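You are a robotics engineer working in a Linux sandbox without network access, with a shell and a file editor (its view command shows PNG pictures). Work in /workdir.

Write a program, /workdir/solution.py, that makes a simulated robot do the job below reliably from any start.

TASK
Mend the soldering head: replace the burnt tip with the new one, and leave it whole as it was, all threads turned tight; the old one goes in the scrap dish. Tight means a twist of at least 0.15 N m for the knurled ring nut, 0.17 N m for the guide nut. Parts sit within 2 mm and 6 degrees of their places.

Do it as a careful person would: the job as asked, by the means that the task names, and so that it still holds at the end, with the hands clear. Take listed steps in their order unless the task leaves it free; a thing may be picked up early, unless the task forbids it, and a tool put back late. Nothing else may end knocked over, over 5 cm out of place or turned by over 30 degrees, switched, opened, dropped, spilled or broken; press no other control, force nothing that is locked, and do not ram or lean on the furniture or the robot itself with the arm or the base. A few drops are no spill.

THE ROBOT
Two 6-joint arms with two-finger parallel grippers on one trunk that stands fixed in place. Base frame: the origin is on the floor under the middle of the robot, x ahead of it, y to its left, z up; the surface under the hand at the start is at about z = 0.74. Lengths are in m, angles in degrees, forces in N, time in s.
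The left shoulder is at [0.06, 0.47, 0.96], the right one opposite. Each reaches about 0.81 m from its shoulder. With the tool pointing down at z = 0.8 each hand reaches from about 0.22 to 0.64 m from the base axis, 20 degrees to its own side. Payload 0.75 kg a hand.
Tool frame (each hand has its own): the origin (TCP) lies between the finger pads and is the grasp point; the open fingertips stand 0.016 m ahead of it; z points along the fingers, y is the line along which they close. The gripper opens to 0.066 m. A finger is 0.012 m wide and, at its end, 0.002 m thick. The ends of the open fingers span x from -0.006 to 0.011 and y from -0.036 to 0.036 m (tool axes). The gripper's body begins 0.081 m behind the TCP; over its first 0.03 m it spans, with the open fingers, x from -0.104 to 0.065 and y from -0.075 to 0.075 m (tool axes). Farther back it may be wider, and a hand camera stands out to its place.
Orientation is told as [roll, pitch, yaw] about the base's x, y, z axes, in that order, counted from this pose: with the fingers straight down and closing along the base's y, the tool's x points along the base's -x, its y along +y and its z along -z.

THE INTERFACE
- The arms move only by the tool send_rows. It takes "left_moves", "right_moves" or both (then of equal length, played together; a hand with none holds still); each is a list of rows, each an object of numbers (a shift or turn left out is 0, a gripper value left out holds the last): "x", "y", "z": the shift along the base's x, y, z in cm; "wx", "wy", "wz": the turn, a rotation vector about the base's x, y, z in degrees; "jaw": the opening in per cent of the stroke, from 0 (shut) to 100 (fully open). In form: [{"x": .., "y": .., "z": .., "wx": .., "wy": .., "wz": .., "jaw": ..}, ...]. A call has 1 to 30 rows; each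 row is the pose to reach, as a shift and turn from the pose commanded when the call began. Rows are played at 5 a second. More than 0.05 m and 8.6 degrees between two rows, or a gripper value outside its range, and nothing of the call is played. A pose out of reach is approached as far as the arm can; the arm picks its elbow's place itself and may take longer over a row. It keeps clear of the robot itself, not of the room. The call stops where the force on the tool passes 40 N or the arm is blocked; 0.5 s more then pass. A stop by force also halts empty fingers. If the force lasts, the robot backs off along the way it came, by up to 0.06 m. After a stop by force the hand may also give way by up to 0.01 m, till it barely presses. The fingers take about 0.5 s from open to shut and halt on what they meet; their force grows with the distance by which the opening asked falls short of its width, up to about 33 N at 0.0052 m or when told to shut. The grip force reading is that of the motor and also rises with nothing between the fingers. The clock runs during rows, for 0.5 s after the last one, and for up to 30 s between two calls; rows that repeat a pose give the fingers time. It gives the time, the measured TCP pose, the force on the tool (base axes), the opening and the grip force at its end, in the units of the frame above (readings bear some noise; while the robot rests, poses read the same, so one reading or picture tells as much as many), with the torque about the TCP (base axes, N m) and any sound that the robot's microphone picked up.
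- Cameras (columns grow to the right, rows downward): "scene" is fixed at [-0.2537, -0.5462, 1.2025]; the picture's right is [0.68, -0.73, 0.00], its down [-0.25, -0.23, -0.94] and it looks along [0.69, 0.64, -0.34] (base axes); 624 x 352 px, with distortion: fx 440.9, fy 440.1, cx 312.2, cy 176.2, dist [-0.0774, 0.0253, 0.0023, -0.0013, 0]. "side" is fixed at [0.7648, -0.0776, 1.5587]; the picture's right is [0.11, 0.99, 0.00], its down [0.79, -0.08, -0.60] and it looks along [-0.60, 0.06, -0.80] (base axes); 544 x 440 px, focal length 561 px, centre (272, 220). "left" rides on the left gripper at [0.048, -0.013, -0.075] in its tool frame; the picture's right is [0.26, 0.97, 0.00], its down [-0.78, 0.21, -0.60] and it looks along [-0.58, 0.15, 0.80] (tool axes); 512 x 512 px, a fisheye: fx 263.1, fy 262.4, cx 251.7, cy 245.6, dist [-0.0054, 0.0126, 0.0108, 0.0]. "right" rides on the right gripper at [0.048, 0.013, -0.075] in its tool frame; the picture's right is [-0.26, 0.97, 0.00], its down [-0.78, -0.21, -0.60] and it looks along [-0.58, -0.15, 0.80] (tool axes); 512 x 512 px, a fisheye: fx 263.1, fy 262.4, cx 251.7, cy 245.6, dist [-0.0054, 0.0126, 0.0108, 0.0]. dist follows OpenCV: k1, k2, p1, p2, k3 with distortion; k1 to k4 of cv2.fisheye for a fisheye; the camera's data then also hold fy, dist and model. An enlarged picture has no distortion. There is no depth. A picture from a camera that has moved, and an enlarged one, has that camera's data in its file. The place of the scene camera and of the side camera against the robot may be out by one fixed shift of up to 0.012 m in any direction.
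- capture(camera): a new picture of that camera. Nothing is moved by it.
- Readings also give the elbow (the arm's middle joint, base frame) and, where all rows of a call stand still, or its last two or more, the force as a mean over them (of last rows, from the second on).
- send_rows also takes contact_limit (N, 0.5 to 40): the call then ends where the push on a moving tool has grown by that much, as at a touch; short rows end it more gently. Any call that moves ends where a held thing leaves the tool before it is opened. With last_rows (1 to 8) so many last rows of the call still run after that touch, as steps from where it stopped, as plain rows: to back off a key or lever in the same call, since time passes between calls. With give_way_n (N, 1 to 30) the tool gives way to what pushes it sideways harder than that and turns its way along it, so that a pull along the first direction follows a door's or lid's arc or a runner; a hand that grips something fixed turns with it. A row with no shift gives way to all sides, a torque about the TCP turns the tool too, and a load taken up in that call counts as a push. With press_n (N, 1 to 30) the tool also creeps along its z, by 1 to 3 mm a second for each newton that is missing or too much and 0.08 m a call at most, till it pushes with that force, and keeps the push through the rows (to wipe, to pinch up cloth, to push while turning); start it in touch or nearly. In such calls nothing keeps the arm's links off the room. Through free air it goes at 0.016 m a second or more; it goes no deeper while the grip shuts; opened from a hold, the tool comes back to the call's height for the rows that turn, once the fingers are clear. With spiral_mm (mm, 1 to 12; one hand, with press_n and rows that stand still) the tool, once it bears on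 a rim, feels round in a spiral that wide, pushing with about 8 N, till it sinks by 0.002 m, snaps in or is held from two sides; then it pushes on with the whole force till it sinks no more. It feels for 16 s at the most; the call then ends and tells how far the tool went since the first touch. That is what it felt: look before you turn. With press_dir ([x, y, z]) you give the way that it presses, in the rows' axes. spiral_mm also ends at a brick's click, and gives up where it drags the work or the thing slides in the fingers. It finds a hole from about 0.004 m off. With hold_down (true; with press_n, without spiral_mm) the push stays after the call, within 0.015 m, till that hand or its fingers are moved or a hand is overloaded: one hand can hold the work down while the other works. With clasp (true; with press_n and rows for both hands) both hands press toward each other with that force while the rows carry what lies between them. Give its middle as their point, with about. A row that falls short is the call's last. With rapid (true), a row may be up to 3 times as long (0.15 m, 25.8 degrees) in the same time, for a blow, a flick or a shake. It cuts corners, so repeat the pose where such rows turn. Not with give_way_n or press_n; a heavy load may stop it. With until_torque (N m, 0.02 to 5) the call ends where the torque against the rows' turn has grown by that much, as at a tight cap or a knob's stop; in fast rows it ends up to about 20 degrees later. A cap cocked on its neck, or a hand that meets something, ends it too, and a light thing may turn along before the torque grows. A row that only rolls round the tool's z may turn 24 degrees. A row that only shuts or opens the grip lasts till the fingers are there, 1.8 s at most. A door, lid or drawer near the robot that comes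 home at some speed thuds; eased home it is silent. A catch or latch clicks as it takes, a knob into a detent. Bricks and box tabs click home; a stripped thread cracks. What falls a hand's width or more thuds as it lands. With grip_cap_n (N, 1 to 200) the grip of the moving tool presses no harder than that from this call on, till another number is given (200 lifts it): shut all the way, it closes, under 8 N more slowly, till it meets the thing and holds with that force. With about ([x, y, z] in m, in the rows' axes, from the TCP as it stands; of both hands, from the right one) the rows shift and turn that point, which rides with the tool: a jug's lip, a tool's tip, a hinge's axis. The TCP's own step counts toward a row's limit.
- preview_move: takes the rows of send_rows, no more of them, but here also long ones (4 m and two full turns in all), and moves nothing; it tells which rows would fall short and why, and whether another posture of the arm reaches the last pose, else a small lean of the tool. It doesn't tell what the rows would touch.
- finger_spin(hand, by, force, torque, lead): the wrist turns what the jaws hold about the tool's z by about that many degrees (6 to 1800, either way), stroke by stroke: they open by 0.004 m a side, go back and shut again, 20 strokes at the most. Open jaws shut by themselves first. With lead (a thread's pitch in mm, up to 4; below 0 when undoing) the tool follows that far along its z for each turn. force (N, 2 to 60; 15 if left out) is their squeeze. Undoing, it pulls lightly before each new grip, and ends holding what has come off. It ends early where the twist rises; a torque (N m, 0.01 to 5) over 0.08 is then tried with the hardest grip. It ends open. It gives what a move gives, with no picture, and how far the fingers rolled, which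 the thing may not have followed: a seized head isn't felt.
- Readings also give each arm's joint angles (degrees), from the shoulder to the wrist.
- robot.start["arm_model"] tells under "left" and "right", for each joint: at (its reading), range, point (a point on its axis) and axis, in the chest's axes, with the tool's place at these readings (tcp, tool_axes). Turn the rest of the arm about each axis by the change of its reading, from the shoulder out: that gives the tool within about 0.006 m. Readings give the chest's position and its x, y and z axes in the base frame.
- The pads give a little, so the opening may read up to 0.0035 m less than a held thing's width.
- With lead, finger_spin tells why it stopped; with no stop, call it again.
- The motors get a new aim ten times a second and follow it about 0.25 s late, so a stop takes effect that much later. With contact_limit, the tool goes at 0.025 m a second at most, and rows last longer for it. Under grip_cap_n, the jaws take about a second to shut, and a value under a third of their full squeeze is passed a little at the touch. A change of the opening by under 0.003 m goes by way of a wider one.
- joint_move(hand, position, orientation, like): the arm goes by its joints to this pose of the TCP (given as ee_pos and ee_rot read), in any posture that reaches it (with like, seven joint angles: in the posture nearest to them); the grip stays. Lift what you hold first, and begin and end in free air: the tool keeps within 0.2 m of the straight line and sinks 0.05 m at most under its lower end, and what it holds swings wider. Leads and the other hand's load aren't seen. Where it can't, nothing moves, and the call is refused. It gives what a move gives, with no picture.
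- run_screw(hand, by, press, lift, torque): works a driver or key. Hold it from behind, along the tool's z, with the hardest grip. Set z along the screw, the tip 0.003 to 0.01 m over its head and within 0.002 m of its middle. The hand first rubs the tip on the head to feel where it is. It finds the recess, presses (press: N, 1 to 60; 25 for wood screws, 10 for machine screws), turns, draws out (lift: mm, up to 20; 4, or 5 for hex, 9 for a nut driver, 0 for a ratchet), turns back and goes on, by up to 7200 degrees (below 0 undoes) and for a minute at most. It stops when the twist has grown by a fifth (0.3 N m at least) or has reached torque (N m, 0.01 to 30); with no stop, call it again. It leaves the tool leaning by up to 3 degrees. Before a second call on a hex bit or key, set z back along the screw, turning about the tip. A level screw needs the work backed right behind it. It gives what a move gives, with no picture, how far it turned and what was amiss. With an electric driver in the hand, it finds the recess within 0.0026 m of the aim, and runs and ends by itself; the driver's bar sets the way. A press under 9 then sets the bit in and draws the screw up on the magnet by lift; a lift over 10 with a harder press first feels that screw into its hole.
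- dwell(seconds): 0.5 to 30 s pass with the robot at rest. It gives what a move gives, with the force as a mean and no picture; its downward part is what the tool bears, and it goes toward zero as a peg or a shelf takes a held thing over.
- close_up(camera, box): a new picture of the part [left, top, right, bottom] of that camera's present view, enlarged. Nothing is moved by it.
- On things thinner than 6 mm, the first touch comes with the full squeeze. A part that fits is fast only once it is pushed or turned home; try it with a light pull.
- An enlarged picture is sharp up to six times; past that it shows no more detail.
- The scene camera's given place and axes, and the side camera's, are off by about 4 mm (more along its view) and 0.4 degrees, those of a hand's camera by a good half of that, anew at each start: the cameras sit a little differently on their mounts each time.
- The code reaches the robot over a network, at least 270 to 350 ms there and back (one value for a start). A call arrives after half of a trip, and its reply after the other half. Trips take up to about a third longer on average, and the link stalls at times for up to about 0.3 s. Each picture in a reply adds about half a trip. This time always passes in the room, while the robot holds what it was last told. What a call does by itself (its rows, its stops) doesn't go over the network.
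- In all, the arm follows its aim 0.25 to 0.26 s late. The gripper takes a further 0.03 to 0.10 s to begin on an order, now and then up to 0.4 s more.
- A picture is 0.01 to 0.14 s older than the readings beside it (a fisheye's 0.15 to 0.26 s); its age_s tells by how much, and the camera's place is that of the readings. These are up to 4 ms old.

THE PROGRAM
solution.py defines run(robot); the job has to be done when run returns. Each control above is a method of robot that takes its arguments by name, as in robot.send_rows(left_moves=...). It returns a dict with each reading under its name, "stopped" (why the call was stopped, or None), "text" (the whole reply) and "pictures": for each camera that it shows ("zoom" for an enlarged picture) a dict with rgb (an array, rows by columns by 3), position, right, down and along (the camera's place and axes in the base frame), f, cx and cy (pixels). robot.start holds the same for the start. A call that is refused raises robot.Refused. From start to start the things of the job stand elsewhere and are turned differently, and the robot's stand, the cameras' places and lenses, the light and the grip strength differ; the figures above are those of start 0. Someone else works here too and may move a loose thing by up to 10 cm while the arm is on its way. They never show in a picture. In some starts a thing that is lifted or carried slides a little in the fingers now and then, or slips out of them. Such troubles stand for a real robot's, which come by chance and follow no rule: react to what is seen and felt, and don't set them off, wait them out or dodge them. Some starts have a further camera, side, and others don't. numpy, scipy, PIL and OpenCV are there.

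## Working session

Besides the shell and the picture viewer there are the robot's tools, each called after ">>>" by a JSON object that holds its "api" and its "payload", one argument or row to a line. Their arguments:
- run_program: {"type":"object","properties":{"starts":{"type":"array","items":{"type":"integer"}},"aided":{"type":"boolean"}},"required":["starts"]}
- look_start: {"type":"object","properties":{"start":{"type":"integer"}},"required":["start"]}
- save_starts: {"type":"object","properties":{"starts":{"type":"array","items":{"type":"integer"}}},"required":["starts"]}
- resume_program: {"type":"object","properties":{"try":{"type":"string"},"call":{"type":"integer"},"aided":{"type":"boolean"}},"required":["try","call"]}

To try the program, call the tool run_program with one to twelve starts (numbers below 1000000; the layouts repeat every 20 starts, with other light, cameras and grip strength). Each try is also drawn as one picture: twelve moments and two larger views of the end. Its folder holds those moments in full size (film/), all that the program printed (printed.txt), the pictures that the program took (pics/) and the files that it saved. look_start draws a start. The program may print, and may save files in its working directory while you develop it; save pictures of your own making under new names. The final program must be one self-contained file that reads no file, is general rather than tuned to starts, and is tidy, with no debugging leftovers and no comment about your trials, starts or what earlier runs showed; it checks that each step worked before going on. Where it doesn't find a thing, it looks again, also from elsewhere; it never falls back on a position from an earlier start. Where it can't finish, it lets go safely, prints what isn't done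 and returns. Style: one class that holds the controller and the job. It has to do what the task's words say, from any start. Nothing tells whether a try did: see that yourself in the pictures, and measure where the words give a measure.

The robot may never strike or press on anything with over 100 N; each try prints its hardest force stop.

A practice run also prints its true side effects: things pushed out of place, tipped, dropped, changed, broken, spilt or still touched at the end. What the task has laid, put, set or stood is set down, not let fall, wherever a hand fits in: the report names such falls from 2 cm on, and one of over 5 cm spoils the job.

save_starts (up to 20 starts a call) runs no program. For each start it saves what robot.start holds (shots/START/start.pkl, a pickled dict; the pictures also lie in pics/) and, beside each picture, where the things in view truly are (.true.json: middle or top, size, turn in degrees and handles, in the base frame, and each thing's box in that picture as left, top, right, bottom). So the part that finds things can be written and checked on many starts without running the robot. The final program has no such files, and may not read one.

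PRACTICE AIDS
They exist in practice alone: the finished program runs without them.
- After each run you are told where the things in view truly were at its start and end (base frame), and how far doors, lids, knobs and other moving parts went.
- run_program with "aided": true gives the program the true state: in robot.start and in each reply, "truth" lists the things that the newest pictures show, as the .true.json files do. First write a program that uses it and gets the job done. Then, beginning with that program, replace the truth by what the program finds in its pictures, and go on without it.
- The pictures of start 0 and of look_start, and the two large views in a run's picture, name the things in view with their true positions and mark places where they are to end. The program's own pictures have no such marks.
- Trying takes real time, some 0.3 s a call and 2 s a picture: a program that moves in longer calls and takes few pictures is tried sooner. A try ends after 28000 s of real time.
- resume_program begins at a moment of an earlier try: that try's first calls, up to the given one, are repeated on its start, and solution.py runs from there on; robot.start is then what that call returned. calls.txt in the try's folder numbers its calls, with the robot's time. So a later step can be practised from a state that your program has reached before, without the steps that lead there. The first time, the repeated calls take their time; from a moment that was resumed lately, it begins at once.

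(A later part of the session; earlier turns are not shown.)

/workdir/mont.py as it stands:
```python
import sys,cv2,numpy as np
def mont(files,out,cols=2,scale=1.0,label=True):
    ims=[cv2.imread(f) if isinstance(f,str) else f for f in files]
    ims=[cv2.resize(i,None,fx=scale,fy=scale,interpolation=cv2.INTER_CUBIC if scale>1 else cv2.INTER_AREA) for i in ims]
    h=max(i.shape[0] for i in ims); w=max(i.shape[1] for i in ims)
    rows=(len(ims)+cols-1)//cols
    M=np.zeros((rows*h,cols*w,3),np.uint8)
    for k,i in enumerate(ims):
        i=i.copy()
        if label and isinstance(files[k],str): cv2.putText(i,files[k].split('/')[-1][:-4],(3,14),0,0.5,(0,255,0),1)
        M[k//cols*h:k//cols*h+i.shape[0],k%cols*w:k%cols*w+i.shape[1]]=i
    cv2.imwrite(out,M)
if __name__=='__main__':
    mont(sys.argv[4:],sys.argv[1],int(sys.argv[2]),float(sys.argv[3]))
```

View /workdir/v/a.png

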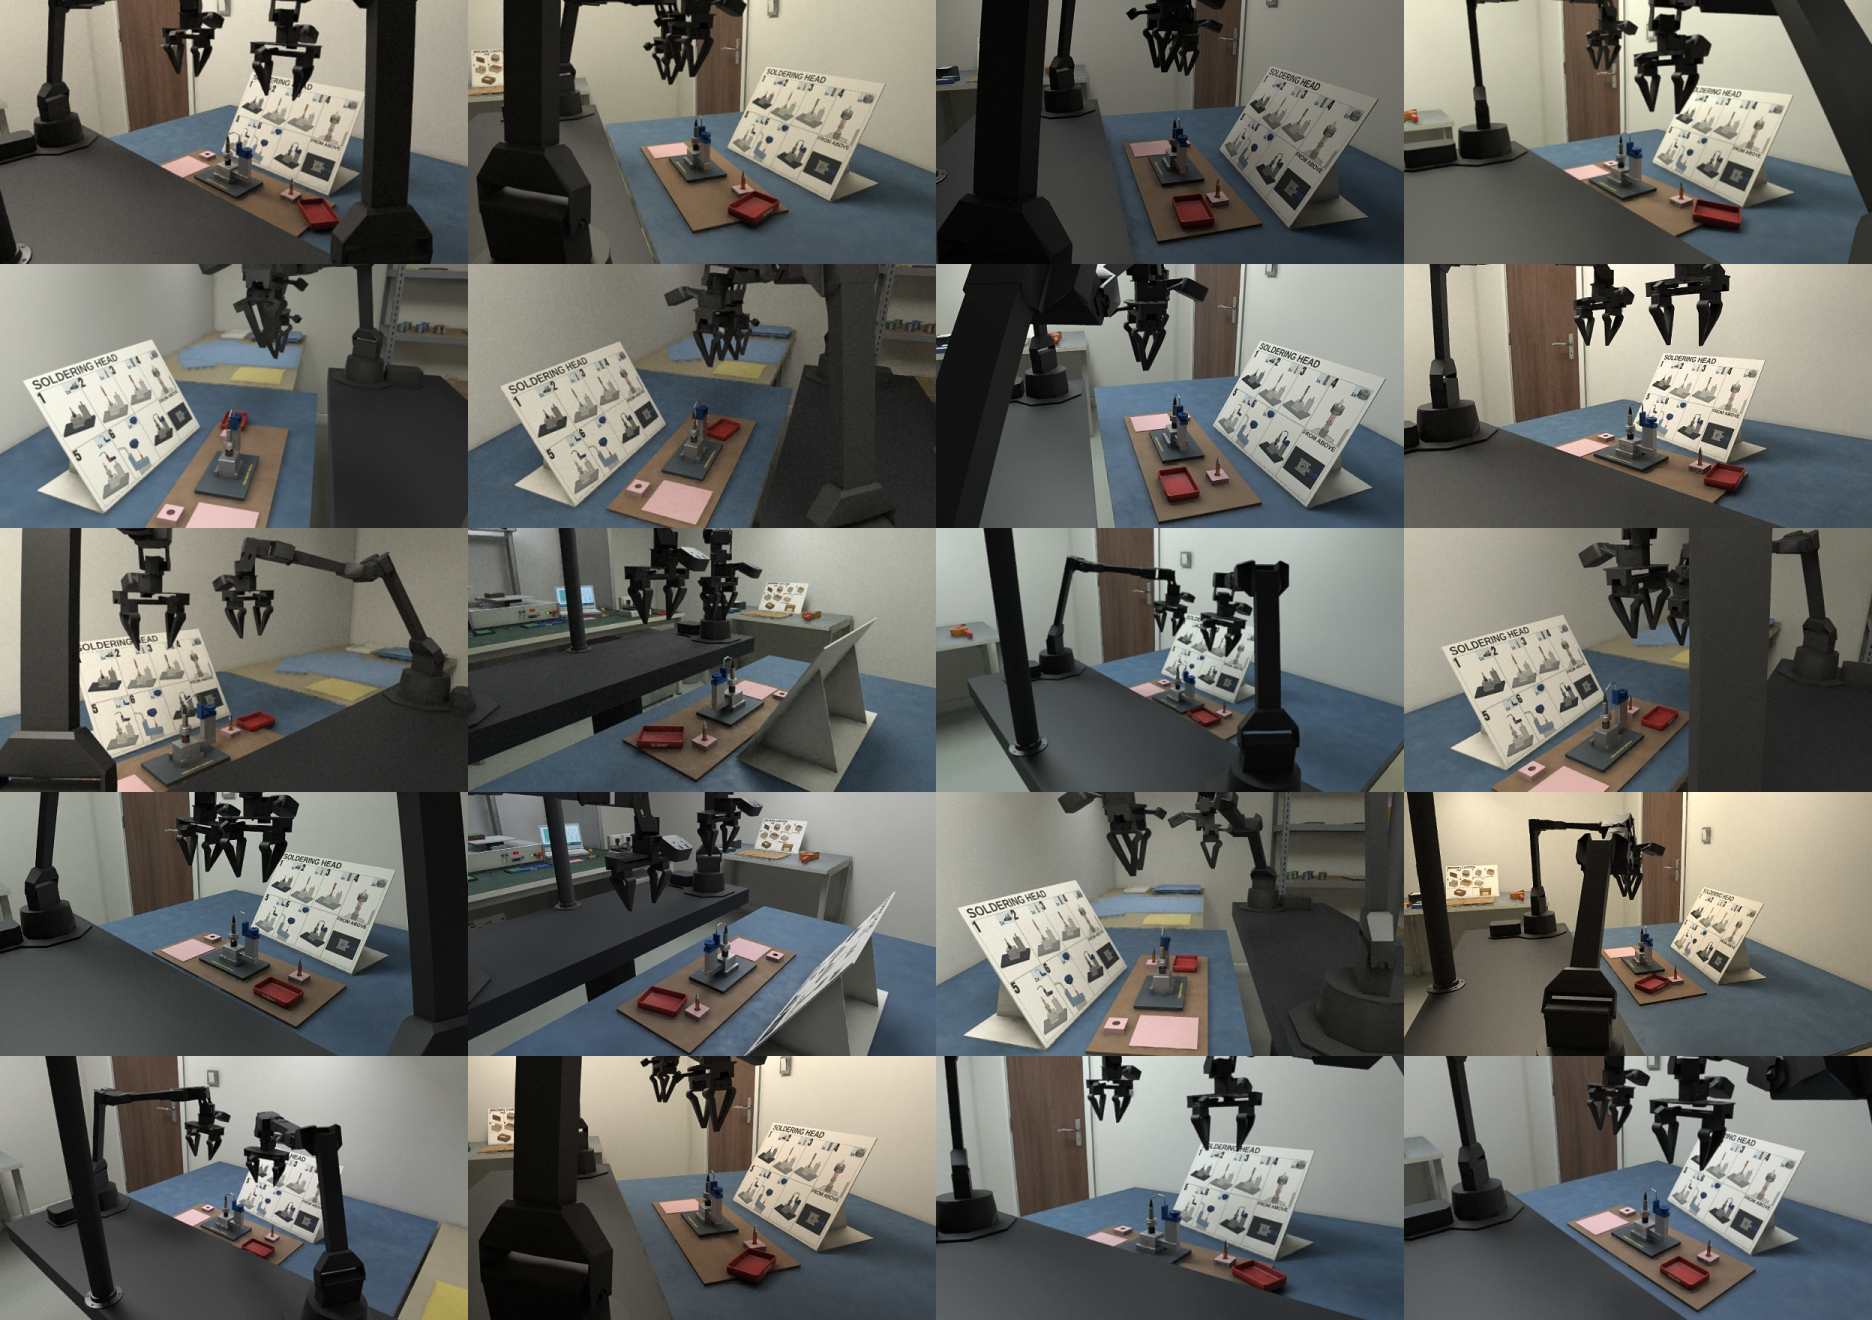

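View /workdir/v/b.png

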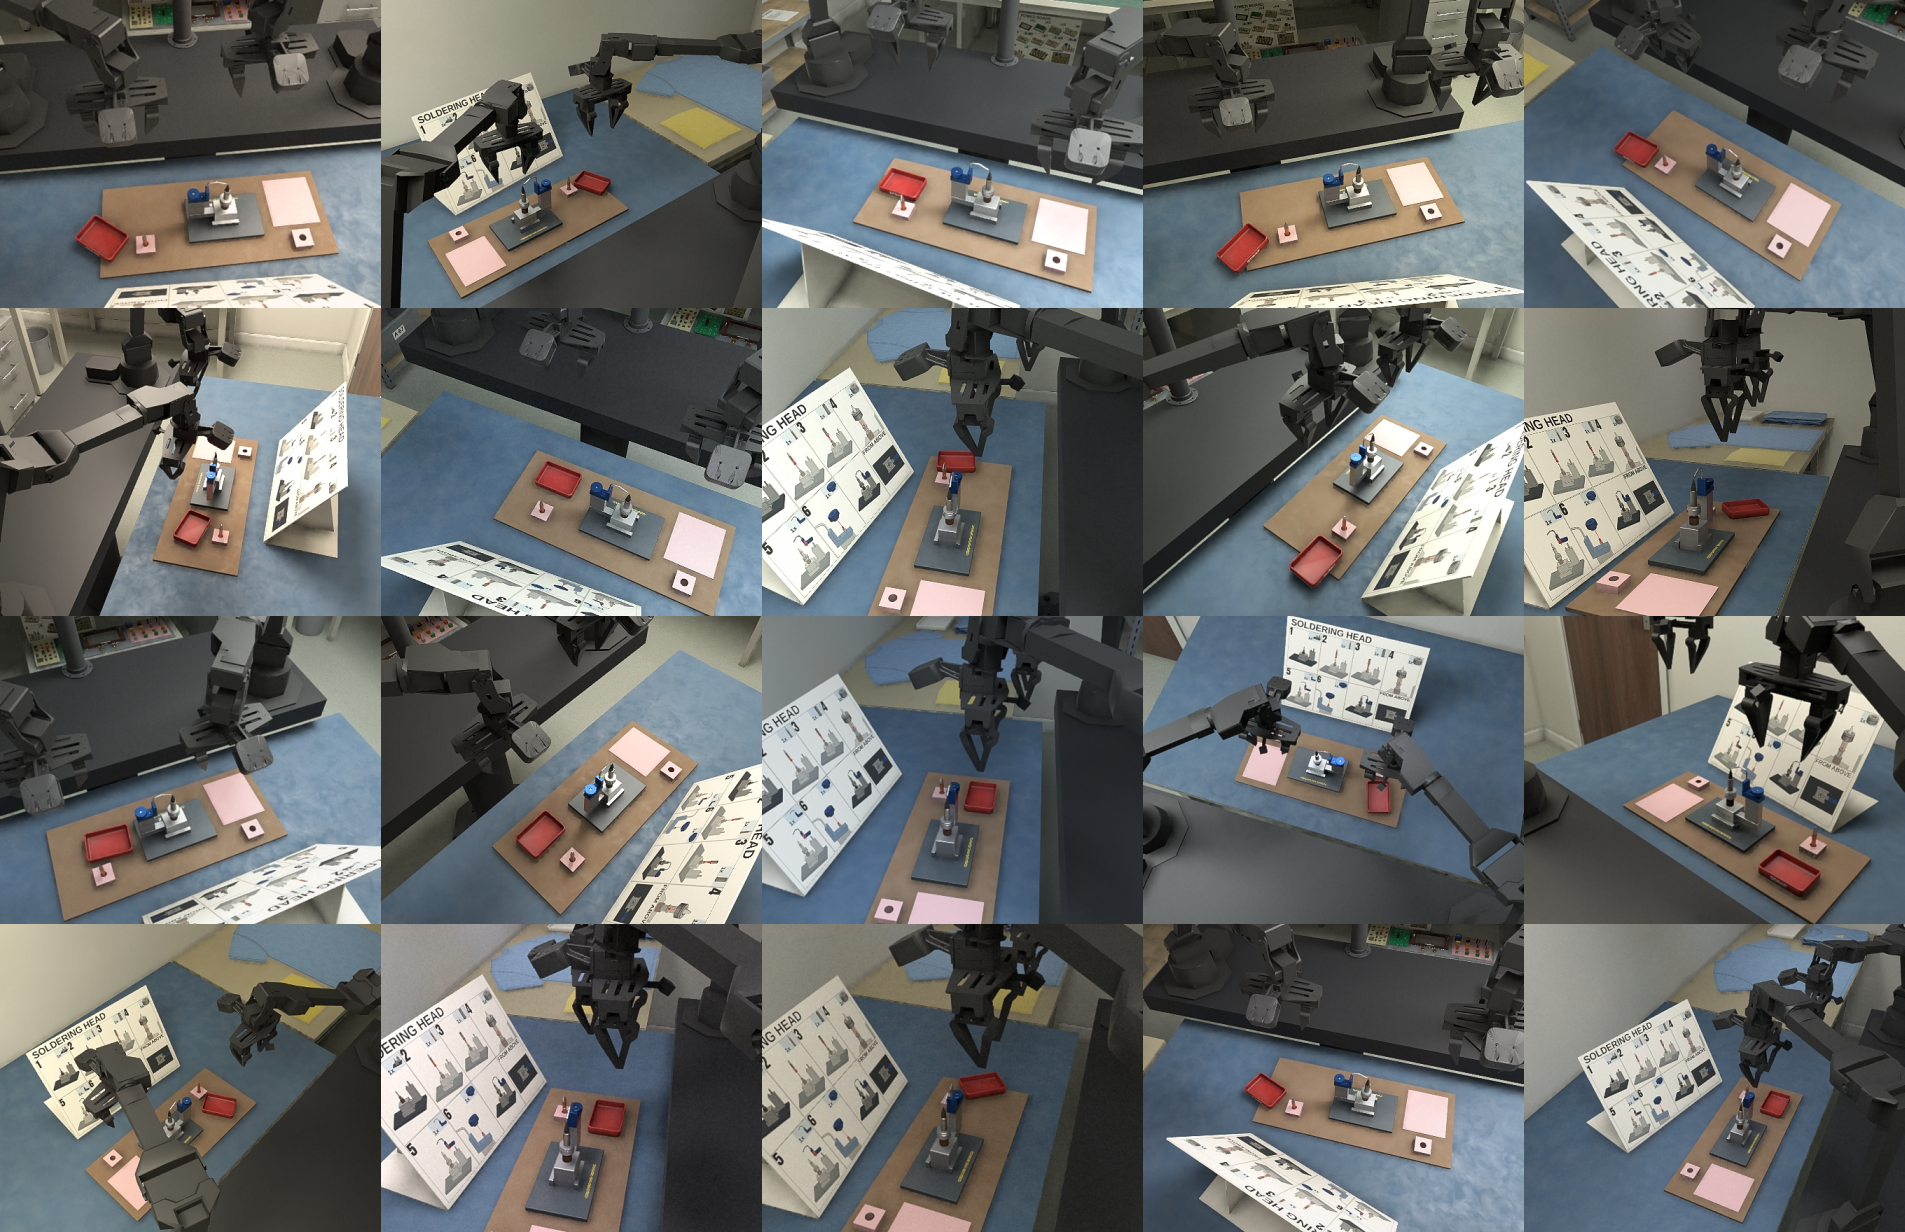

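```bash
cd /workdir; cat > solution.py <<'EOF'
import numpy as np, pickle, os, time
from scipy.spatial.transform import Rotation as Rot
R0=np.diag([-1.,1,-1])
def pose(r,h): return np.array(r[h+'_ee_pos']), Rot.from_euler('xyz',r[h+'_ee_rot'],degrees=True).as_matrix()@R0
def run(robot):
    print(os.getcwd(), os.listdir('.'), os.path.exists('/workdir/mont.py'))
    st={'r':robot.start}
    log=[]
    def rows(h,d,w=(0,0,0),n=None,hold=0,jaw=None,**k):
        d=np.array(d,float);w=np.array(w,float)
        n=n or max(1,int(np.ceil(max(np.linalg.norm(d)/0.02,np.linalg.norm(w)/6))))
        rs=[dict(zip(('x','y','z','wx','wy','wz'),map(float,np.r_[d*100,w]*min(1,(i+1)/n)))) for i in range(n+hold)]
        if jaw is not None:
            for q in rs:q['jaw']=jaw
        t0=time.time()
        r=robot.send_rows(**{h+'_moves':rs},**k); st['r']=r
        print(np.round(d*1000,1),np.round(w,1),'->',r['t'],r[h+'_ee_pos'],r[h+'_ee_rot'],r[h+'_contact_force'],r[h+'_wrist_torque'],r[h+'_joint angles'],list(r.get('pictures',{})),round(time.time()-t0,2))
        return r
    h='left'
    rows('right',(-0.02,-0.12,0))
    p,R=pose(st['r'],h)
    r=rows(h,np.array([0.35,0.04,0.96])-p)
    print(r['text']); print(r.keys())
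    r=robot.dwell(seconds=1); print(r['text'])
    for ax in range(3):
        for s in (1,-1):
            for i in range(6):
                d=np.zeros(3); d[ax]=s*0.001
                rows(h,d)
    for ax in range(3):
        for s in (1,-1):
            for i in range(4):
                d=np.zeros(3); d[ax]=s*0.7
                rows(h,(0,0,0),d)
    r=robot.capture(camera='left'); print(r['text'],r.keys())
    r=robot.preview_move(left_moves=[{'x':30,'y':-20}]); print(r)
EOF
```

```text
(no output)
```

>>> {"api": "run_program", "payload": {
  "starts": [0],
  "aided": true
}}

```text
start 0: the program ran to its end; ended at 70 s after 65 calls; force stops 0; side effects: none; picture: runs/003_start0/film.png
truly, at the start (base frame, m): new tip middle [0.4, -0.14, 0.778], turned -90.0 degrees; tip sleeve middle [0.35, 0.04, 0.852], turned -90.0 degrees; wire guide middle [0.35, -0.002, 0.878], turned -90.0 degrees; knurled ring nut middle [0.35, 0.04, 0.833], turned -90.0 degrees; guide nut middle [0.35, -0.03, 0.865], turned -90.0 degrees; burnt tip middle [0.35, 0.04, 0.862], turned -90.0 degrees; scrap dish top [0.375, -0.234, 0.752], turned 52.0 degrees; scrap dish middle [0.375, -0.234, 0.758], turned 52.0 degrees; service stand middle [0.35, 0.04, 0.809], turned -90.0 degrees; brown kit board middle [0.35, 0.02, 0.751], turned -90.0 degrees; soldering head leaflet middle [0.589, 0.003, 0.873], turned -92.0 degrees
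truly, at the end (base frame, m): new tip middle [0.4, -0.14, 0.778], turned -90.0 degrees; tip sleeve middle [0.35, 0.04, 0.852], turned -90.0 degrees; wire guide middle [0.35, -0.002, 0.878], turned -90.0 degrees; knurled ring nut middle [0.35, 0.04, 0.833], turned -90.0 degrees; guide nut middle [0.35, -0.03, 0.865], turned -90.0 degrees; burnt tip middle [0.35, 0.04, 0.862], turned -90.0 degrees; scrap dish top [0.375, -0.234, 0.752], turned 52.0 degrees; service stand middle [0.35, 0.04, 0.809], turned -90.0 degrees; brown kit board middle [0.35, 0.02, 0.751], turned -90.0 degrees; soldering head leaflet middle [0.589, 0.003, 0.873], turned -92.0 degrees; scrap dish middle [0.375, -0.234, 0.758], turned 52.0 degrees
 -1.4] [0.08, 0.0, 0.02] [55.9, 35.9, 0.0, 57.8, 0.0, 88.3, 58.1] [] 0.73
[0. 0. 0.] [ 0.   0.  -0.7] -> 67.2 [0.3497, 0.042, 0.9488] [1.7, 1.0, 1.5] [3.7, -5.2, -0.6] [0.14, 0.06, 0.01] [55.9, 35.9, 0.0, 57.8, 0.0, 88.2, 57.4] [] 0.68
[0. 0. 0.] [ 0.   0.  -0.7] -> 68.2 [0.3499, 0.0417, 0.949] [1.6, 0.9, 1.0] [4.3, -6.6, -0.4] [0.15, 0.08, 0.03] [55.9, 35.9, 0.0, 57.8, 0.0, 88.1, 56.9] [] 0.62
[0. 0. 0.] [ 0.   0.  -0.7] -> 69.2 [0.3495, 0.042, 0.9493] [1.6, 1.1, 0.0] [0.6, -1.2, -1.8] [-0.15, -0.17, 0.03] [55.9, 35.9, 0.0, 57.8, 0.0, 88.3, 55.9] [] 0.65
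taken dict_keys(['stopped', 'text', 'taken', 'truth', 'pictures'])
{'stopped': None, 'text': 'left hand would fall short: row 1 (row 1: the arm is stretched; short by 0.304 m and 0.0 degrees; no clear posture reaches the last pose from here)', 'left hand would fall short': 'row 1 (row 1: the arm is stretched; short by 0.304 m and 0.0 degrees; no clear posture reaches the last pose from here)', 'truth': [{'name': 'new tip', 'centre': [0.4, -0.14, 0.778], 'size': [0.012, 0.012, 0.06], 'yaw': -90.0, 'tilt': 0, 'foot_top_z': [0.748, 0.808]}, {'name': 'tip sleeve', 'centre': [0.35, 0.04, 0.852], 'size': [0.015, 0.014, 0.036], 'yaw': -90.0, 'tilt': 0, 'foot_top_z': [0.834, 0.87]}, {'name': 'wire guide', 'centre': [0.35, -0.002, 0.878], 'size': [0.079, 0.018, 0.06], 'yaw': -90.0, 'tilt': 0, 'foot_top_z': [0.848, 0.908]}, {'name': 'knurled ring nut', 'centre': [0.35, 0.04, 0.833], 'size': [0.026, 0.025, 0.016], 'yaw': -90.0, 'tilt': 0, 'foot_top_z': [0.825, 0.841]}, {'name': 'guide nut', 'centre': [0.35, -0.03, 0.865], 'size': [0.025, 0.024, 0.014], 'yaw': -90.0, 'tilt': 0, 'foot_top_z': [0.858, 0.872]}, {'name': 'burnt tip', 'centre': [0.35, 0.04, 0.862], 'size': [0.012, 0.012, 0.06], 'yaw': -90.0, 'tilt': 0, 'foot_top_z': [0.832, 0.892]}, {'name': 'scrap dish', 'top': [0.375, -0.234, 0.752], 'size': [0.092, 0.062], 'yaw': 52.0}, {'name': 'service stand', 'centre': [0.35, 0.04, 0.809], 'size': [0.17, 0.11, 0.122], 'yaw': -90.0, 'tilt': 0, 'foot_top_z': [0.748, 0.87]}, {'name': 'brown kit board', 'centre': [0.35, 0.02, 0.751], 'size': [0.52, 0.22, 0.022], 'yaw': -90.0, 'tilt': 0, 'foot_top_z': [0.74, 0.762]}, {'name': 'soldering head leaflet', 'centre': [0.589, 0.003, 0.873], 'size': [0.42, 0.193, 0.265], 'yaw': -92.0, 'tilt': 0, 'foot_top_z': [0.74, 1.005]}, {'name': 'scrap dish',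 'centre': [0.375, -0.234, 0.758], 'size': [0.1, 0.07, 0.02], 'yaw': 52.0, 'tilt': 0, 'foot_top_z': [0.748, 0.768]}], 'pictures': {}}
```

```bash
cd /workdir; cat $(ls -d runs/* | tail -1)/printed.txt | cut -c1-330
```

```text
/workdir/runs/003_start0 ['.link', 'solution.py', 'printed.txt', 'pics'] True
[ -20. -120.    0.] [0. 0. 0.] -> 2.1 [0.3014, -0.2622, 1.0502] [-0.8, 0.8, 0.3] [4.5, 3.5, 2.1] [-0.07, 0.11, -0.04] [40.8, -6.9, 0.0, 99.8, -0.1, 88.3, 40.4] [] 1.29
[  78.9  -59.1 -112.5] [0. 0. 0.] -> 4.5 [0.3461, 0.0431, 0.9593] [0.9, 0.7, -0.2] [-4.9, 6.1, -1.2] [0.18, 0.03, 0.05] [56.2, 34.3, 0.0, 58.7, 0.1, 88.1, 55.9] [] 1.5
t: 4.5
left_ee_pos: [0.3461, 0.0431, 0.9593]
left_ee_rot: [0.9, 0.7, -0.2]
left_contact_force: [-4.9, 6.1, -1.2]
left_wrist_torque: [0.18, 0.03, 0.05]
left_finger_gap: 0.0659
left_gripper_force: 0.1
left_joint angles: [56.2, 34.3, 0.0, 58.7, 0.1, 88.1, 55.9]
left_elbow: [0.1809, 0.2891, 1.1739]
right_ee_pos: [0.3012, -0.2629, 1.0499]
right_ee_rot: [-0.7, 0.7, 0.4]
right_contact_force: [3.5, 2.8, 2.0]
right_wrist_torque: [-0.09, 0.03, -0.02]
right_finger_gap: 0.0659
right_gripper_force: 0.0
right_joint angles: [40.7, -7.1, 0.0, 100.1, -0.1, 88.1, 40.3]
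right_elbow: [0.077, -0.4559, 1.2652]
left joints allow a turn about the tool's z of: [230.0, -120.0]
chest position: [-0.0001, -0.0001, 0.9601]
chest axes: [[1.0, 0.0, 0.0], [0.0, 1.0, 0.0], [0.0, 0.0, 1.0]]
dict_keys(['stopped', 'text', 't', 'left_ee_pos', 'left_ee_rot', 'left_contact_force', 'left_wrist_torque', 'left_finger_gap', 'left_gripper_force', 'left_joint angles', 'left_elbow', 'right_ee_pos', 'right_ee_rot', 'right_contact_force', 'right_wrist_torque', 'right_finger_gap', 'right_gripper_force', 'right_joint angles', 'rig
t: 6.4
left_ee_pos: [0.3464, 0.0428, 0.9591]
left_ee_rot: [0.8, 0.6, -0.2]
left_contact_force: [-3.5, 5.8, -0.6]
left_mean force: [-4.34, 6.41, -1.15]
left_wrist_torque: [0.12, 0.06, 0.0]
left_finger_gap: 0.0659
left_gripper_force: 0.1
left_joint angles: [56.1, 34.3, 0.0, 58.6, 0.1, 88.1, 55.9]
left_elbow: [0.182, 0.289, 1.174]
right_ee_pos: [0.3011, -0.2631, 1.0499]
right_ee_rot: [-0.7, 0.7, 0.3]
right_contact_force: [2.9, 3.8, 2.2]
right_mean force: [3.71, 3.26, 1.69]
right_wrist_torque: [-0.09, 0.07, -0.02]
right_finger_gap: 0.0659
right_gripper_force: 0.0
right_joint angles: [40.7, -7.2, 0.0, 100.2, -0.1, 88.0, 40.3]
right_elbow: [0.0758, -0.4561, 1.2651]
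chest position: [-0.0001, -0.0001, 0.9601]
chest axes: [[1.0, 0.0, 0.0], [0.0, 1.0, 0.0], [0.0, 0.0, 1.0]]
[1. 0. 0.] [0. 0. 0.] -> 7.5 [0.3479, 0.0417, 0.9593] [0.6, 0.5, -0.2] [-6.0, 8.2, -1.1] [-0.05, -0.07, 0.01] [56.1, 34.5, 0.0, 58.2, 0.1, 88.1, 55.8] [] 1.27
[1. 0. 0.] [0. 0. 0.] -> 8.7 [0.3496, 0.0422, 0.9591] [0.6, 0.5, -0.2] [-5.3, 7.2, -1.6] [-0.09, -0.13, -0.02] [55.9, 34.7, 0.0, 58.0, 0.1, 88.1, 55.7] [] 0.69
[1. 0. 0.] [0. 0. 0.] -> 9.7 [0.3507, 0.0416, 0.9594] [0.5, 0.5, -0.2] [-5.0, 7.4, -1.4] [-0.05, -0.12, 0.0] [55.8, 34.9, 0.0, 57.6, 0.1, 88.3, 55.6] [] 0.65
[1. 0. 0.] [0. 0. 0.] -> 10.7 [0.3516, 0.042, 0.9599] [0.6, 0.5, -0.1] [-4.2, 6.3, -2.3] [-0.19, -0.05, -0.03] [55.7, 34.9, 0.0, 57.4, 0.1, 88.4, 55.5] [] 0.63
[1. 0. 0.] [0. 0. 0.] -> 11.8 [0.3521, 0.0411, 0.96] [0.6, 0.5, -0.1] [-5.5, 8.6, -1.8] [-0.14, -0.07, 0.0] [55.7, 35.2, 0.0, 56.9, 0.1, 88.7, 55.5] [] 0.65
[1. 0. 0.] [0. 0. 0.] -> 12.8 [0.3532, 0.0408, 0.9595] [0.6, 0.5, -0.1] [-5.6, 6.7, -2.2] [-0.17, -0.04, -0.02] [55.6, 35.5, 0.0, 56.6, 0.1, 88.7, 55.4] [] 1.23
[-1.  0.  0.] [0. 0. 0.] -> 13.8 [0.3534, 0.0407, 0.9596] [0.6, 0.5, -0.1] [-2.9, 2.4, -0.2] [-0.08, -0.04, 0.03] [55.6, 35.5, 0.0, 56.5, 0.1, 88.8, 55.4] [] 0.57
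[-1.  0.  0.] [0. 0. 0.] -> 14.9 [0.3534, 0.0408, 0.9595] [0.6, 0.5, -0.1] [1.5, -2.4, 0.9] [0.03, 0.1, 0.02] [55.6, 35.5, 0.0, 56.5, 0.1, 88.7, 55.4] [] 0.61
[-1.  0.  0.] [0. 0. 0.] -> 16.0 [0.3527, 0.0415, 0.9579] [0.8, 0.6, -0.1] [3.1, -4.0, 1.2] [0.09, 0.15, 0.01] [55.6, 35.5, 0.0, 56.8, 0.1, 88.7, 55.4] [] 0.68
[-1.  0.  0.] [0. 0. 0.] -> 17.1 [0.3526, 0.0416, 0.9569] [0.9, 0.6, -0.1] [2.7, -4.1, 1.9] [0.11, 0.11, 0.0] [55.6, 35.5, 0.0, 57.0, 0.1, 88.6, 55.5] [] 0.63
[-1.  0.  0.] [0. 0. 0.] -> 18.1 [0.3526, 0.0417, 0.9569] [0.9, 0.6, -0.1] [2.3, -4.0, 0.9] [0.02, 0.03, -0.03] [55.6, 35.5, 0.0, 57.0, 0.1, 88.6, 55.5] [] 1.21
[-1.  0.  0.] [0. 0. 0.] -> 19.1 [0.3515, 0.0423, 0.9553] [1.1, 0.8, 0.0] [2.6, -5.4, 0.9] [0.09, 0.09, -0.01] [55.7, 35.5, 0.0, 57.3, 0.1, 88.5, 55.6] [] 0.75
[0. 1. 0.] [0. 0. 0.] -> 20.2 [0.3512, 0.0422, 0.955] [1.1, 0.8, 0.0] [3.8, -5.4, 1.4] [0.12, 0.11, -0.03] [55.7, 35.5, 0.0, 57.5, 0.1, 88.4, 55.6] [] 0.63
[0. 1. 0.] [0. 0. 0.] -> 21.2 [0.3504, 0.0436, 0.9521] [1.4, 1.0, 0.0] [5.6, -6.8, 2.0] [0.13, 0.13, 0.02] [55.7, 35.4, 0.0, 58.0, 0.1, 88.3, 55.6] [] 0.79
[0. 1. 0.] [0. 0. 0.] -> 22.3 [0.3498, 0.044, 0.9515] [1.5, 1.1, 0.0] [5.7, -7.6, 1.3] [0.11, 0.1, -0.01] [55.7, 35.4, 0.0, 58.2, 0.1, 88.2, 55.6] [] 0.64
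[0. 1. 0.] [0. 0. 0.] -> 23.3 [0.3494, 0.0447, 0.9496] [1.7, 1.2, 0.0] [6.9, -9.4, 1.3] [0.12, 0.12, 0.02] [55.7, 35.4, 0.0, 58.6, 0.1, 88.0, 55.6] [] 1.21
[0. 1. 0.] [0. 0. 0.] -> 24.4 [0.3493, 0.0453, 0.9483] [1.7, 1.2, 0.0] [6.9, -10.0, 1.2] [0.1, 0.08, 0.0] [55.7, 35.3, 0.0, 59.0, 0.1, 87.8, 55.6] [] 0.8
[0. 1. 0.] [0. 0. 0.] -> 25.4 [0.3487, 0.0459, 0.9478] [1.7, 1.2, -0.1] [5.4, -9.1, 0.8] [0.1, 0.14, 0.0] [55.7, 35.1, 0.0, 59.4, 0.1, 87.6, 55.6] [] 0.63
[ 0. -1.  0.] [0. 0. 0.] -> 26.4 [0.3486, 0.046, 0.9479] [1.7, 1.2, 0.0] [5.9, -9.1, 1.2] [0.06, 0.1, 0.02] [55.7, 35.1, 0.0, 59.4, 0.1, 87.6, 55.6] [] 0.59
[ 0. -1.  0.] [0. 0. 0.] -> 27.5 [0.3487, 0.046, 0.9482] [1.7, 1.2, 0.0] [2.0, -1.4, -2.2] [0.01, 0.0, 0.01] [55.7, 35.0, 0.0, 59.4, 0.1, 87.6, 55.6] [] 0.68
[ 0. -1.  0.] [0. 0. 0.] -> 28.6 [0.3493, 0.0453, 0.9501] [1.5, 1.0, -0.1] [-1.2, 2.5, -1.9] [-0.12, -0.02, 0.0] [55.7, 35.0, 0.0, 59.1, 0.0, 87.7, 55.6] [] 1.15
[ 0. -1.  0.] [0. 0. 0.] -> 29.6 [0.3494, 0.0451, 0.9506] [1.4, 1.0, -0.1] [-0.9, 2.0, -3.0] [-0.16, -0.09, 0.0] [55.7, 35.0, 0.0, 59.0, 0.0, 87.7, 55.6] [] 0.59
[ 0. -1.  0.] [0. 0. 0.] -> 30.7 [0.35, 0.0441, 0.9532] [1.2, 0.8, -0.1] [-3.0, 4.0, -2.3] [-0.16, -0.05, -0.01] [55.7, 35.0, 0.0, 58.5, 0.0, 87.9, 55.6] [] 0.61
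[ 0. -1.  0.] [0. 0. 0.] -> 31.8 [0.3506, 0.0431, 0.9564] [0.9, 0.6, -0.1] [-4.5, 5.4, -2.1] [-0.13, -0.04, -0.02] [55.7, 35.0, 0.0, 57.9, 0.0, 88.2, 55.6] [] 0.62
[0. 0. 1.] [0. 0. 0.] -> 32.8 [0.3511, 0.0425, 0.9577] [0.8, 0.6, -0.1] [-4.2, 5.7, -0.7] [-0.13, -0.05, -0.01] [55.8, 35.0, 0.0, 57.6, 0.0, 88.4, 55.7] [] 0.62
[0. 0. 1.] [0. 0. 0.] -> 33.8 [0.3508, 0.0425, 0.9578] [0.9, 0.6, -0.1] [-2.4, 5.2, -1.3] [-0.14, -0.07, -0.01] [55.8, 35.0, 0.0, 57.6, 0.0, 88.5, 55.7] [] 1.12
[0. 0. 1.] [0. 0. 0.] -> 34.9 [0.3503, 0.0425, 0.9582] [1.0, 0.7, -0.1] [-3.3, 5.7, -2.2] [-0.13, -0.08, -0.03] [55.8, 35.0, 0.0, 57.6, 0.0, 88.6, 55.7] [] 0.61
[0. 0. 1.] [0. 0. 0.] -> 35.9 [0.3499, 0.0426, 0.9583] [1.1, 0.7, -0.1] [-2.8, 4.3, -3.0] [-0.12, -0.06, 0.01] [55.8, 35.1, 0.0, 57.5, 0.0, 88.7, 55.7] [] 0.71
[0. 0. 1.] [0. 0. 0.] -> 37.0 [0.3497, 0.043, 0.9586] [1.1, 0.8, -0.1] [-2.6, 3.8, -2.3] [-0.15, -0.09, -0.01] [55.9, 35.1, 0.0, 57.5, 0.0, 88.9, 55.7] [] 0.63
[0. 0. 1.] [0. 0. 0.] -> 38.0 [0.3495, 0.0433, 0.9588] [1.2, 0.8, -0.1] [-1.9, 4.7, -2.8] [-0.12, -0.09, 0.01] [55.9, 35.1, 0.0, 57.4, 0.0, 89.1, 55.8] [] 0.63
[ 0.  0. -1.] [0. 0. 0.] -> 39.0 [0.3495, 0.0433, 0.959] [1.2, 0.8, -0.1] [0.0, -1.2, -0.2] [0.0, 0.03, -0.02] [55.9, 35.0, 0.0, 57.4, 0.0, 89.1, 55.8] [] 1.16
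[ 0.  0. -1.] [0. 0. 0.] -> 40.1 [0.3491, 0.0431, 0.9592] [1.2, 0.8, -0.1] [-0.9, 1.7, -0.2] [0.12, 0.11, 0.01] [55.9, 35.0, 0.0, 57.4, 0.0, 89.1, 55.8] [] 0.68
[ 0.  0. -1.] [0. 0. 0.] -> 41.2 [0.3494, 0.0427, 0.9592] [1.1, 0.7, -0.1] [0.1, 1.0, 0.6] [0.15, 0.04, -0.01] [55.9, 35.0, 0.0, 57.4, 0.0, 88.9, 55.8] [] 0.63
[ 0.  0. -1.] [0. 0. 0.] -> 42.2 [0.3498, 0.0421, 0.9593] [0.9, 0.6, -0.1] [2.3, -2.7, 2.2] [0.08, 0.07, -0.03] [55.9, 35.0, 0.0, 57.4, 0.0, 88.7, 55.8] [] 0.65
[ 0.  0. -1.] [0. 0. 0.] -> 43.4 [0.3498, 0.042, 0.9592] [0.9, 0.6, -0.1] [2.4, -3.6, 2.2] [0.12, 0.12, -0.03] [55.9, 35.0, 0.0, 57.4, 0.0, 88.7, 55.8] [] 0.66
[ 0.  0. -1.] [0. 0. 0.] -> 44.4 [0.3498, 0.0419, 0.9591] [0.9, 0.6, -0.1] [0.4, -0.4, 1.0] [0.12, 0.07, -0.02] [55.9, 35.0, 0.0, 57.4, 0.0, 88.6, 55.8] [] 1.12
[0. 0. 0.] [0.7 0.  0. ] -> 45.4 [0.3498, 0.0419, 0.959] [0.9, 0.6, -0.1] [0.1, -0.3, 0.5] [-0.06, 0.03, 0.01] [55.9, 35.0, 0.0, 57.4, 0.0, 88.6, 55.8] [] 0.63
[0. 0. 0.] [0.7 0.  0. ] -> 46.4 [0.3491, 0.0429, 0.9593] [1.6, 0.5, 0.0] [-4.7, 7.8, -2.1] [-0.14, -0.01, 0.0] [56.1, 35.2, 0.0, 57.1, -0.4, 89.4, 56.0] [] 0.62
[0. 0. 0.] [0.7 0.  0. ] -> 47.4 [0.3491, 0.0435, 0.9598] [2.3, 0.5, 0.0] [-4.5, 7.9, -1.0] [-0.16, -0.02, 0.0] [56.2, 35.7, 0.0, 56.2, -0.8, 90.4, 56.1] [] 0.7
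[0. 0. 0.] [0.7 0.  0. ] -> 48.5 [0.3497, 0.0431, 0.9593] [3.0, 0.5, 0.0] [-3.7, 5.7, -0.9] [-0.14, -0.04, 0.0] [56.3, 36.3, 0.0, 55.1, -1.3, 91.4, 56.3] [] 0.62
[0. 0. 0.] [-0.7  0.   0. ] -> 49.5 [0.3503, 0.0416, 0.9596] [2.7, 0.3, 0.0] [1.8, -1.1, 1.5] [0.12, 0.05, 0.02] [56.4, 36.4, 0.0, 55.0, -1.2, 91.1, 56.3] [] 1.29
[0. 0. 0.] [-0.7  0.   0. ] -> 50.5 [0.3498, 0.0414, 0.9551] [2.6, 0.3, 0.0] [3.4, -5.2, 1.0] [0.17, 0.03, -0.02] [56.4, 36.4, 0.0, 55.8, -1.1, 90.2, 56.3] [] 0.68
[0. 0. 0.] [-0.7  0.   0. ] -> 51.6 [0.3483, 0.0407, 0.9507] [2.3, 0.8, -0.1] [6.0, -8.9, 1.6] [0.18, 0.06, 0.05] [56.4, 36.4, 0.0, 56.7, -0.6, 89.3, 56.2] [] 0.64
[0. 0. 0.] [-0.7  0.   0. ] -> 52.7 [0.3489, 0.0409, 0.948] [1.9, 1.0, -0.2] [6.3, -9.1, 1.0] [0.2, 0.03, -0.02] [56.1, 36.2, 0.0, 57.5, -0.2, 88.5, 55.9] [] 0.68
[0. 0. 0.] [0.  0.7 0. ] -> 53.7 [0.3494, 0.0413, 0.9482] [1.6, 1.4, -0.2] [2.2, -4.5, -1.8] [-0.08, -0.11, 0.02] [55.9, 36.2, 0.0, 57.5, 0.3, 88.5, 55.6] [] 0.63
[0. 0. 0.] [0.  0.7 0. ] -> 54.8 [0.3487, 0.0421, 0.9512] [1.5, 2.1, -0.2] [-2.2, 2.3, -3.4] [-0.12, -0.12, 0.04] [55.7, 36.2, 0.0, 56.9, 0.9, 89.3, 55.4] [] 1.27
[0. 0. 0.] [0.  0.7 0. ] -> 55.8 [0.3487, 0.042, 0.954] [1.2, 2.6, -0.1] [-3.3, 3.8, -1.5] [-0.08, -0.16, 0.01] [55.4, 36.2, 0.0, 56.4, 1.5, 89.9, 55.2] [] 0.83
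[0. 0. 0.] [0.  0.7 0. ] -> 56.9 [0.3486, 0.0416, 0.9586] [0.8, 3.1, -0.2] [-5.0, 6.9, -2.2] [-0.09, -0.09, -0.02] [55.2, 36.2, 0.0, 55.6, 2.2, 90.7, 54.9] [] 0.68
[0. 0. 0.] [ 0.  -0.7  0. ] -> 57.9 [0.349, 0.0414, 0.9586] [0.7, 3.0, -0.2] [-1.1, 1.4, 0.0] [0.08, 0.15, 0.02] [55.2, 36.2, 0.0, 55.5, 2.1, 90.6, 54.9] [] 0.64
[0. 0. 0.] [ 0.  -0.7  0. ] -> 59.0 [0.3513, 0.0418, 0.955] [0.8, 2.3, -0.1] [4.1, -5.4, 1.8] [0.12, 0.14, 0.0] [55.2, 36.2, 0.0, 56.3, 1.5, 89.6, 55.0] [] 0.64
[0. 0. 0.] [ 0.  -0.7  0. ] -> 60.0 [0.3513, 0.0422, 0.9523] [1.2, 1.8, 0.0] [5.8, -7.1, 1.5] [0.07, 0.14, 0.03] [55.5, 36.1, 0.0, 56.8, 0.8, 89.1, 55.3] [] 1.15
[0. 0. 0.] [ 0.  -0.7  0. ] -> 61.0 [0.3497, 0.0418, 0.9479] [1.6, 1.2, 0.0] [6.5, -10.0, 1.4] [0.07, 0.18, 0.01] [55.9, 36.1, 0.0, 57.7, 0.1, 88.2, 55.8] [] 0.69
[0. 0. 0.] [0.  0.  0.7] -> 62.0 [0.35, 0.0421, 0.9481] [1.7, 1.0, 0.5] [5.8, -7.3, 0.0] [0.08, 0.12, 0.0] [55.9, 36.1, 0.0, 57.7, -0.1, 88.2, 56.4] [] 0.64
[0. 0. 0.] [0.  0.  0.7] -> 63.1 [0.3501, 0.0418, 0.9476] [1.6, 0.9, 0.9] [6.0, -10.4, -0.2] [0.18, 0.02, 0.0] [55.9, 36.0, 0.0, 57.9, -0.1, 88.0, 56.8] [] 0.67
[0. 0. 0.] [0.  0.  0.7] -> 64.1 [0.3494, 0.0423, 0.9479] [1.9, 1.1, 1.7] [-0.7, 0.1, -2.7] [-0.04, -0.14, -0.03] [55.9, 36.0, 0.0, 57.9, -0.1, 88.3, 57.6] [] 0.68
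[0. 0. 0.] [0.  0.  0.7] -> 65.1 [0.3494, 0.0422, 0.9483] [1.9, 1.0, 2.7] [2.4, -2.8, -0.4] [0.06, -0.07, 0.0] [55.9, 36.0, 0.0, 57.8, 0.0, 88.3, 58.6] [] 1.13
[0. 0. 0.] [ 0.   0.  -0.7] -> 66.2 [0.3495, 0.0423, 0.9486] [1.8, 1.0, 2.2] [1.8, -2.9, -1.4] [0.08, 0.0, 0.02] [55.9, 35.9, 0.0, 57.8, 0.0, 88.3, 58.1] [] 0.73
[0. 0. 0.] [ 0.   0.  -0.7] -> 67.2 [0.3497, 0.042, 0.9488] [1.7, 1.0, 1.5] [3.7, -5.2, -0.6] [0.14, 0.06, 0.01] [55.9, 35.9, 0.0, 57.8, 0.0, 88.2, 57.4] [] 0.68
[0. 0. 0.] [ 0.   0.  -0.7] -> 68.2 [0.3499, 0.0417, 0.949] [1.6, 0.9, 1.0] [4.3, -6.6, -0.4] [0.15, 0.08, 0.03] [55.9, 35.9, 0.0, 57.8, 0.0, 88.1, 56.9] [] 0.62
[0. 0. 0.] [ 0.   0.  -0.7] -> 69.2 [0.3495, 0.042, 0.9493] [1.6, 1.1, 0.0] [0.6, -1.2, -1.8] [-0.15, -0.17, 0.03] [55.9, 35.9, 0.0, 57.8, 0.0, 88.3, 55.9] [] 0.65
taken dict_keys(['stopped', 'text', 'taken', 'truth', 'pictures'])
{'stopped': None, 'text': 'left hand would fall short: row 1 (row 1: the arm is stretched; short by 0.304 m and 0.0 degrees; no clear posture reaches the last pose from here)', 'left hand would fall short': 'row 1 (row 1: the arm is stretched; short by 0.304 m and 0.0 degrees; no clear posture reaches the last pose from here)', 
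```

```bash
cd /workdir; cat > devlib.py <<'EOF'
import numpy as np, pickle, time
from scipy.spatial.transform import Rotation as Rot
R0=np.diag([-1.,1,-1])
def pose(r,h): return np.array(r[h+'_ee_pos']), Rot.from_euler('xyz',r[h+'_ee_rot'],degrees=True).as_matrix()@R0
def rpy(*a): return Rot.from_euler('xyz',a,degrees=True).as_matrix()@R0
def project(pic,P):
    P=np.atleast_2d(P)-pic['position']
    x,y,z=P@pic['right'],P@pic['down'],P@pic['along']
    f=pic['f'];fy=pic.get('fy',f);m=pic.get('model')
    if m=='fisheye':
        r=np.hypot(x,y);t=np.arctan2(r,z);k=pic['dist']
        s=t*(1+k[0]*t**2+k[1]*t**4+k[2]*t**6+k[3]*t**8)/np.maximum(r,1e-9)
        u,v=x*s,y*s
    else:
        u,v=x/z,y/z
        if m=='radial':
            k=pic['dist'];r2=u*u+v*v;g=1+k[0]*r2+k[1]*r2**2+k[4]*r2**3
            u,v=u*g+2*k[2]*u*v+k[3]*(r2+2*u*u),v*g+k[2]*(r2+2*v*v)+2*k[3]*u*v
    return np.c_[f*u+pic['cx'],fy*v+pic['cy']]
class Dev:
    def __init__(s,robot):
        s.robot=robot;s.r=robot.start;s.shots=[];s.cmd={h:pose(s.r,h) for h in('left','right')}
    def go(s,h,p,R=None,jaw=None,step=0.02,hold=0,**k):
        p0,Rc=s.cmd[h];R=Rc if R is None else R
        d=np.array(p,float)-p0;w=Rot.from_matrix(R@Rc.T).as_rotvec(degrees=True)
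        n=min(30-hold,max(1,int(np.ceil(max(np.linalg.norm(d)/step,np.linalg.norm(w)/6)))))
        rs=[dict(zip(('x','y','z','wx','wy','wz'),map(float,np.r_[d*100,w]*min(1,(i+1)/n)))) for i in range(n+hold)]
        if jaw is not None:
            for q in rs:q['jaw']=jaw
        s.r=r=s.robot.send_rows(**{h+'_moves':rs},**k);s.cmd[h]=(np.array(p,float),R)
        print(h,np.round(p,4),'->',r['t'],r[h+'_ee_pos'],r[h+'_ee_rot'],r[h+'_contact_force'],r[h+'_finger_gap'],r['stopped'])
        return r
    def snap(s,cam,tag=''):
        r=s.robot.capture(camera=cam);p=r['pictures'][cam]
        s.shots.append(dict(cam=cam,pic=p,r={k:v for k,v in s.r.items() if k!='pictures'},tag=tag,truth=r.get('truth')));return p
    def zoom(s,cam,raw,P,half,tag=''):
        u,v=project(raw,P)[0];H,W=raw['rgb'].shape[:2]
        hw=half*W/H
        u=np.clip(u,hw,W-hw);v=np.clip(v,half,H-half)
        r=s.robot.close_up(camera=cam,box=[int(u-hw),int(v-half),int(u+hw),int(v+half)]);p=r['pictures']['zoom']
        s.shots.append(dict(cam=cam,pic=p,r={k:v for k,v in s.r.items() if k!='pictures'},tag=tag,zoom=True,truth=r.get('truth')));return p
    def save(s): pickle.dump(s.shots,open('shots.pkl','wb'))
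EOF
cat > solution.py <<'EOF'
import sys; sys.path.insert(0,'/workdir')
from devlib import *
def run(robot):
    d=Dev(robot)
    T={t['name']:np.array(t['centre']) for t in robot.start['truth'] if 'centre' in t}
    O=T['burnt tip'].copy();O[2]=0
    for cam in('scene','side'):
        raw=robot.start['pictures'][cam]
        for P,h in(((0,0,0.78),90),((0,-0.03,0.86),36),((0,0,0.79),45),((0.05,-0.18,0.78),30),((0.03,0.16,0.75),55)):
            d.zoom(cam,raw,O+P,h)
    d.go('right',O+(0.02,-0.34,1.05))
    for P,a in(((0,0,0.97),(0,0,0)),((0,0,0.92),(0,0,0)),((-0.03,0,0.92),(0,0,0)),((0,-0.05,0.94),(0,0,0)),((0.0,-0.05,0.94),(0,0,-45)),((0.0,0,0.94),(0,0,-90)),((0.0,0.06,0.90),(0,0,-90)),((0,0.03,0.94),(0,0,45)),((0,0.15,0.95),(0,0,0)),((0,0.15,0.86),(0,0,0)),((0.05,0.15,0.82),(0,0,0))):
        d.go('left',O+P,rpy(*a),hold=2)
        raw=d.snap('left')
        if P[1]<0.1:
            d.zoom('left',raw,O+(0,-0.02,0.84),130)
            d.zoom('left',raw,O+(0,0,0.855),55)
            d.zoom('left',raw,O+(0,-0.055,0.86),55)
        else:
            d.zoom('left',raw,O+(0.02,0.15,0.75),130)
    d.go('left',O+(0,0.2,1.0),rpy(0,0,0))
    for P,a in(((0.05,-0.18,0.95),(0,0,0)),((0.05,-0.18,0.85),(0,0,0)),((0.05,-0.18,0.85),(0,0,60)),((0.0,-0.14,0.92),(0,0,90))):
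        d.go('right',O+P,rpy(*a),hold=2)
        raw=d.snap('right')
        d.zoom('right',raw,O+(0.05,-0.18,0.78),60)
        d.zoom('right',raw,O+(0,-0.04,0.84),80)
    d.go('right',O+(0.02,-0.3,1.0),rpy(0,0,0))
    for j in (100,60,40,20,0):
        d.go('left',O+(0,0.2,1.0),jaw=j,hold=4); d.snap('left','jaw')
    d.save()
EOF
```

```text
(no output)
```

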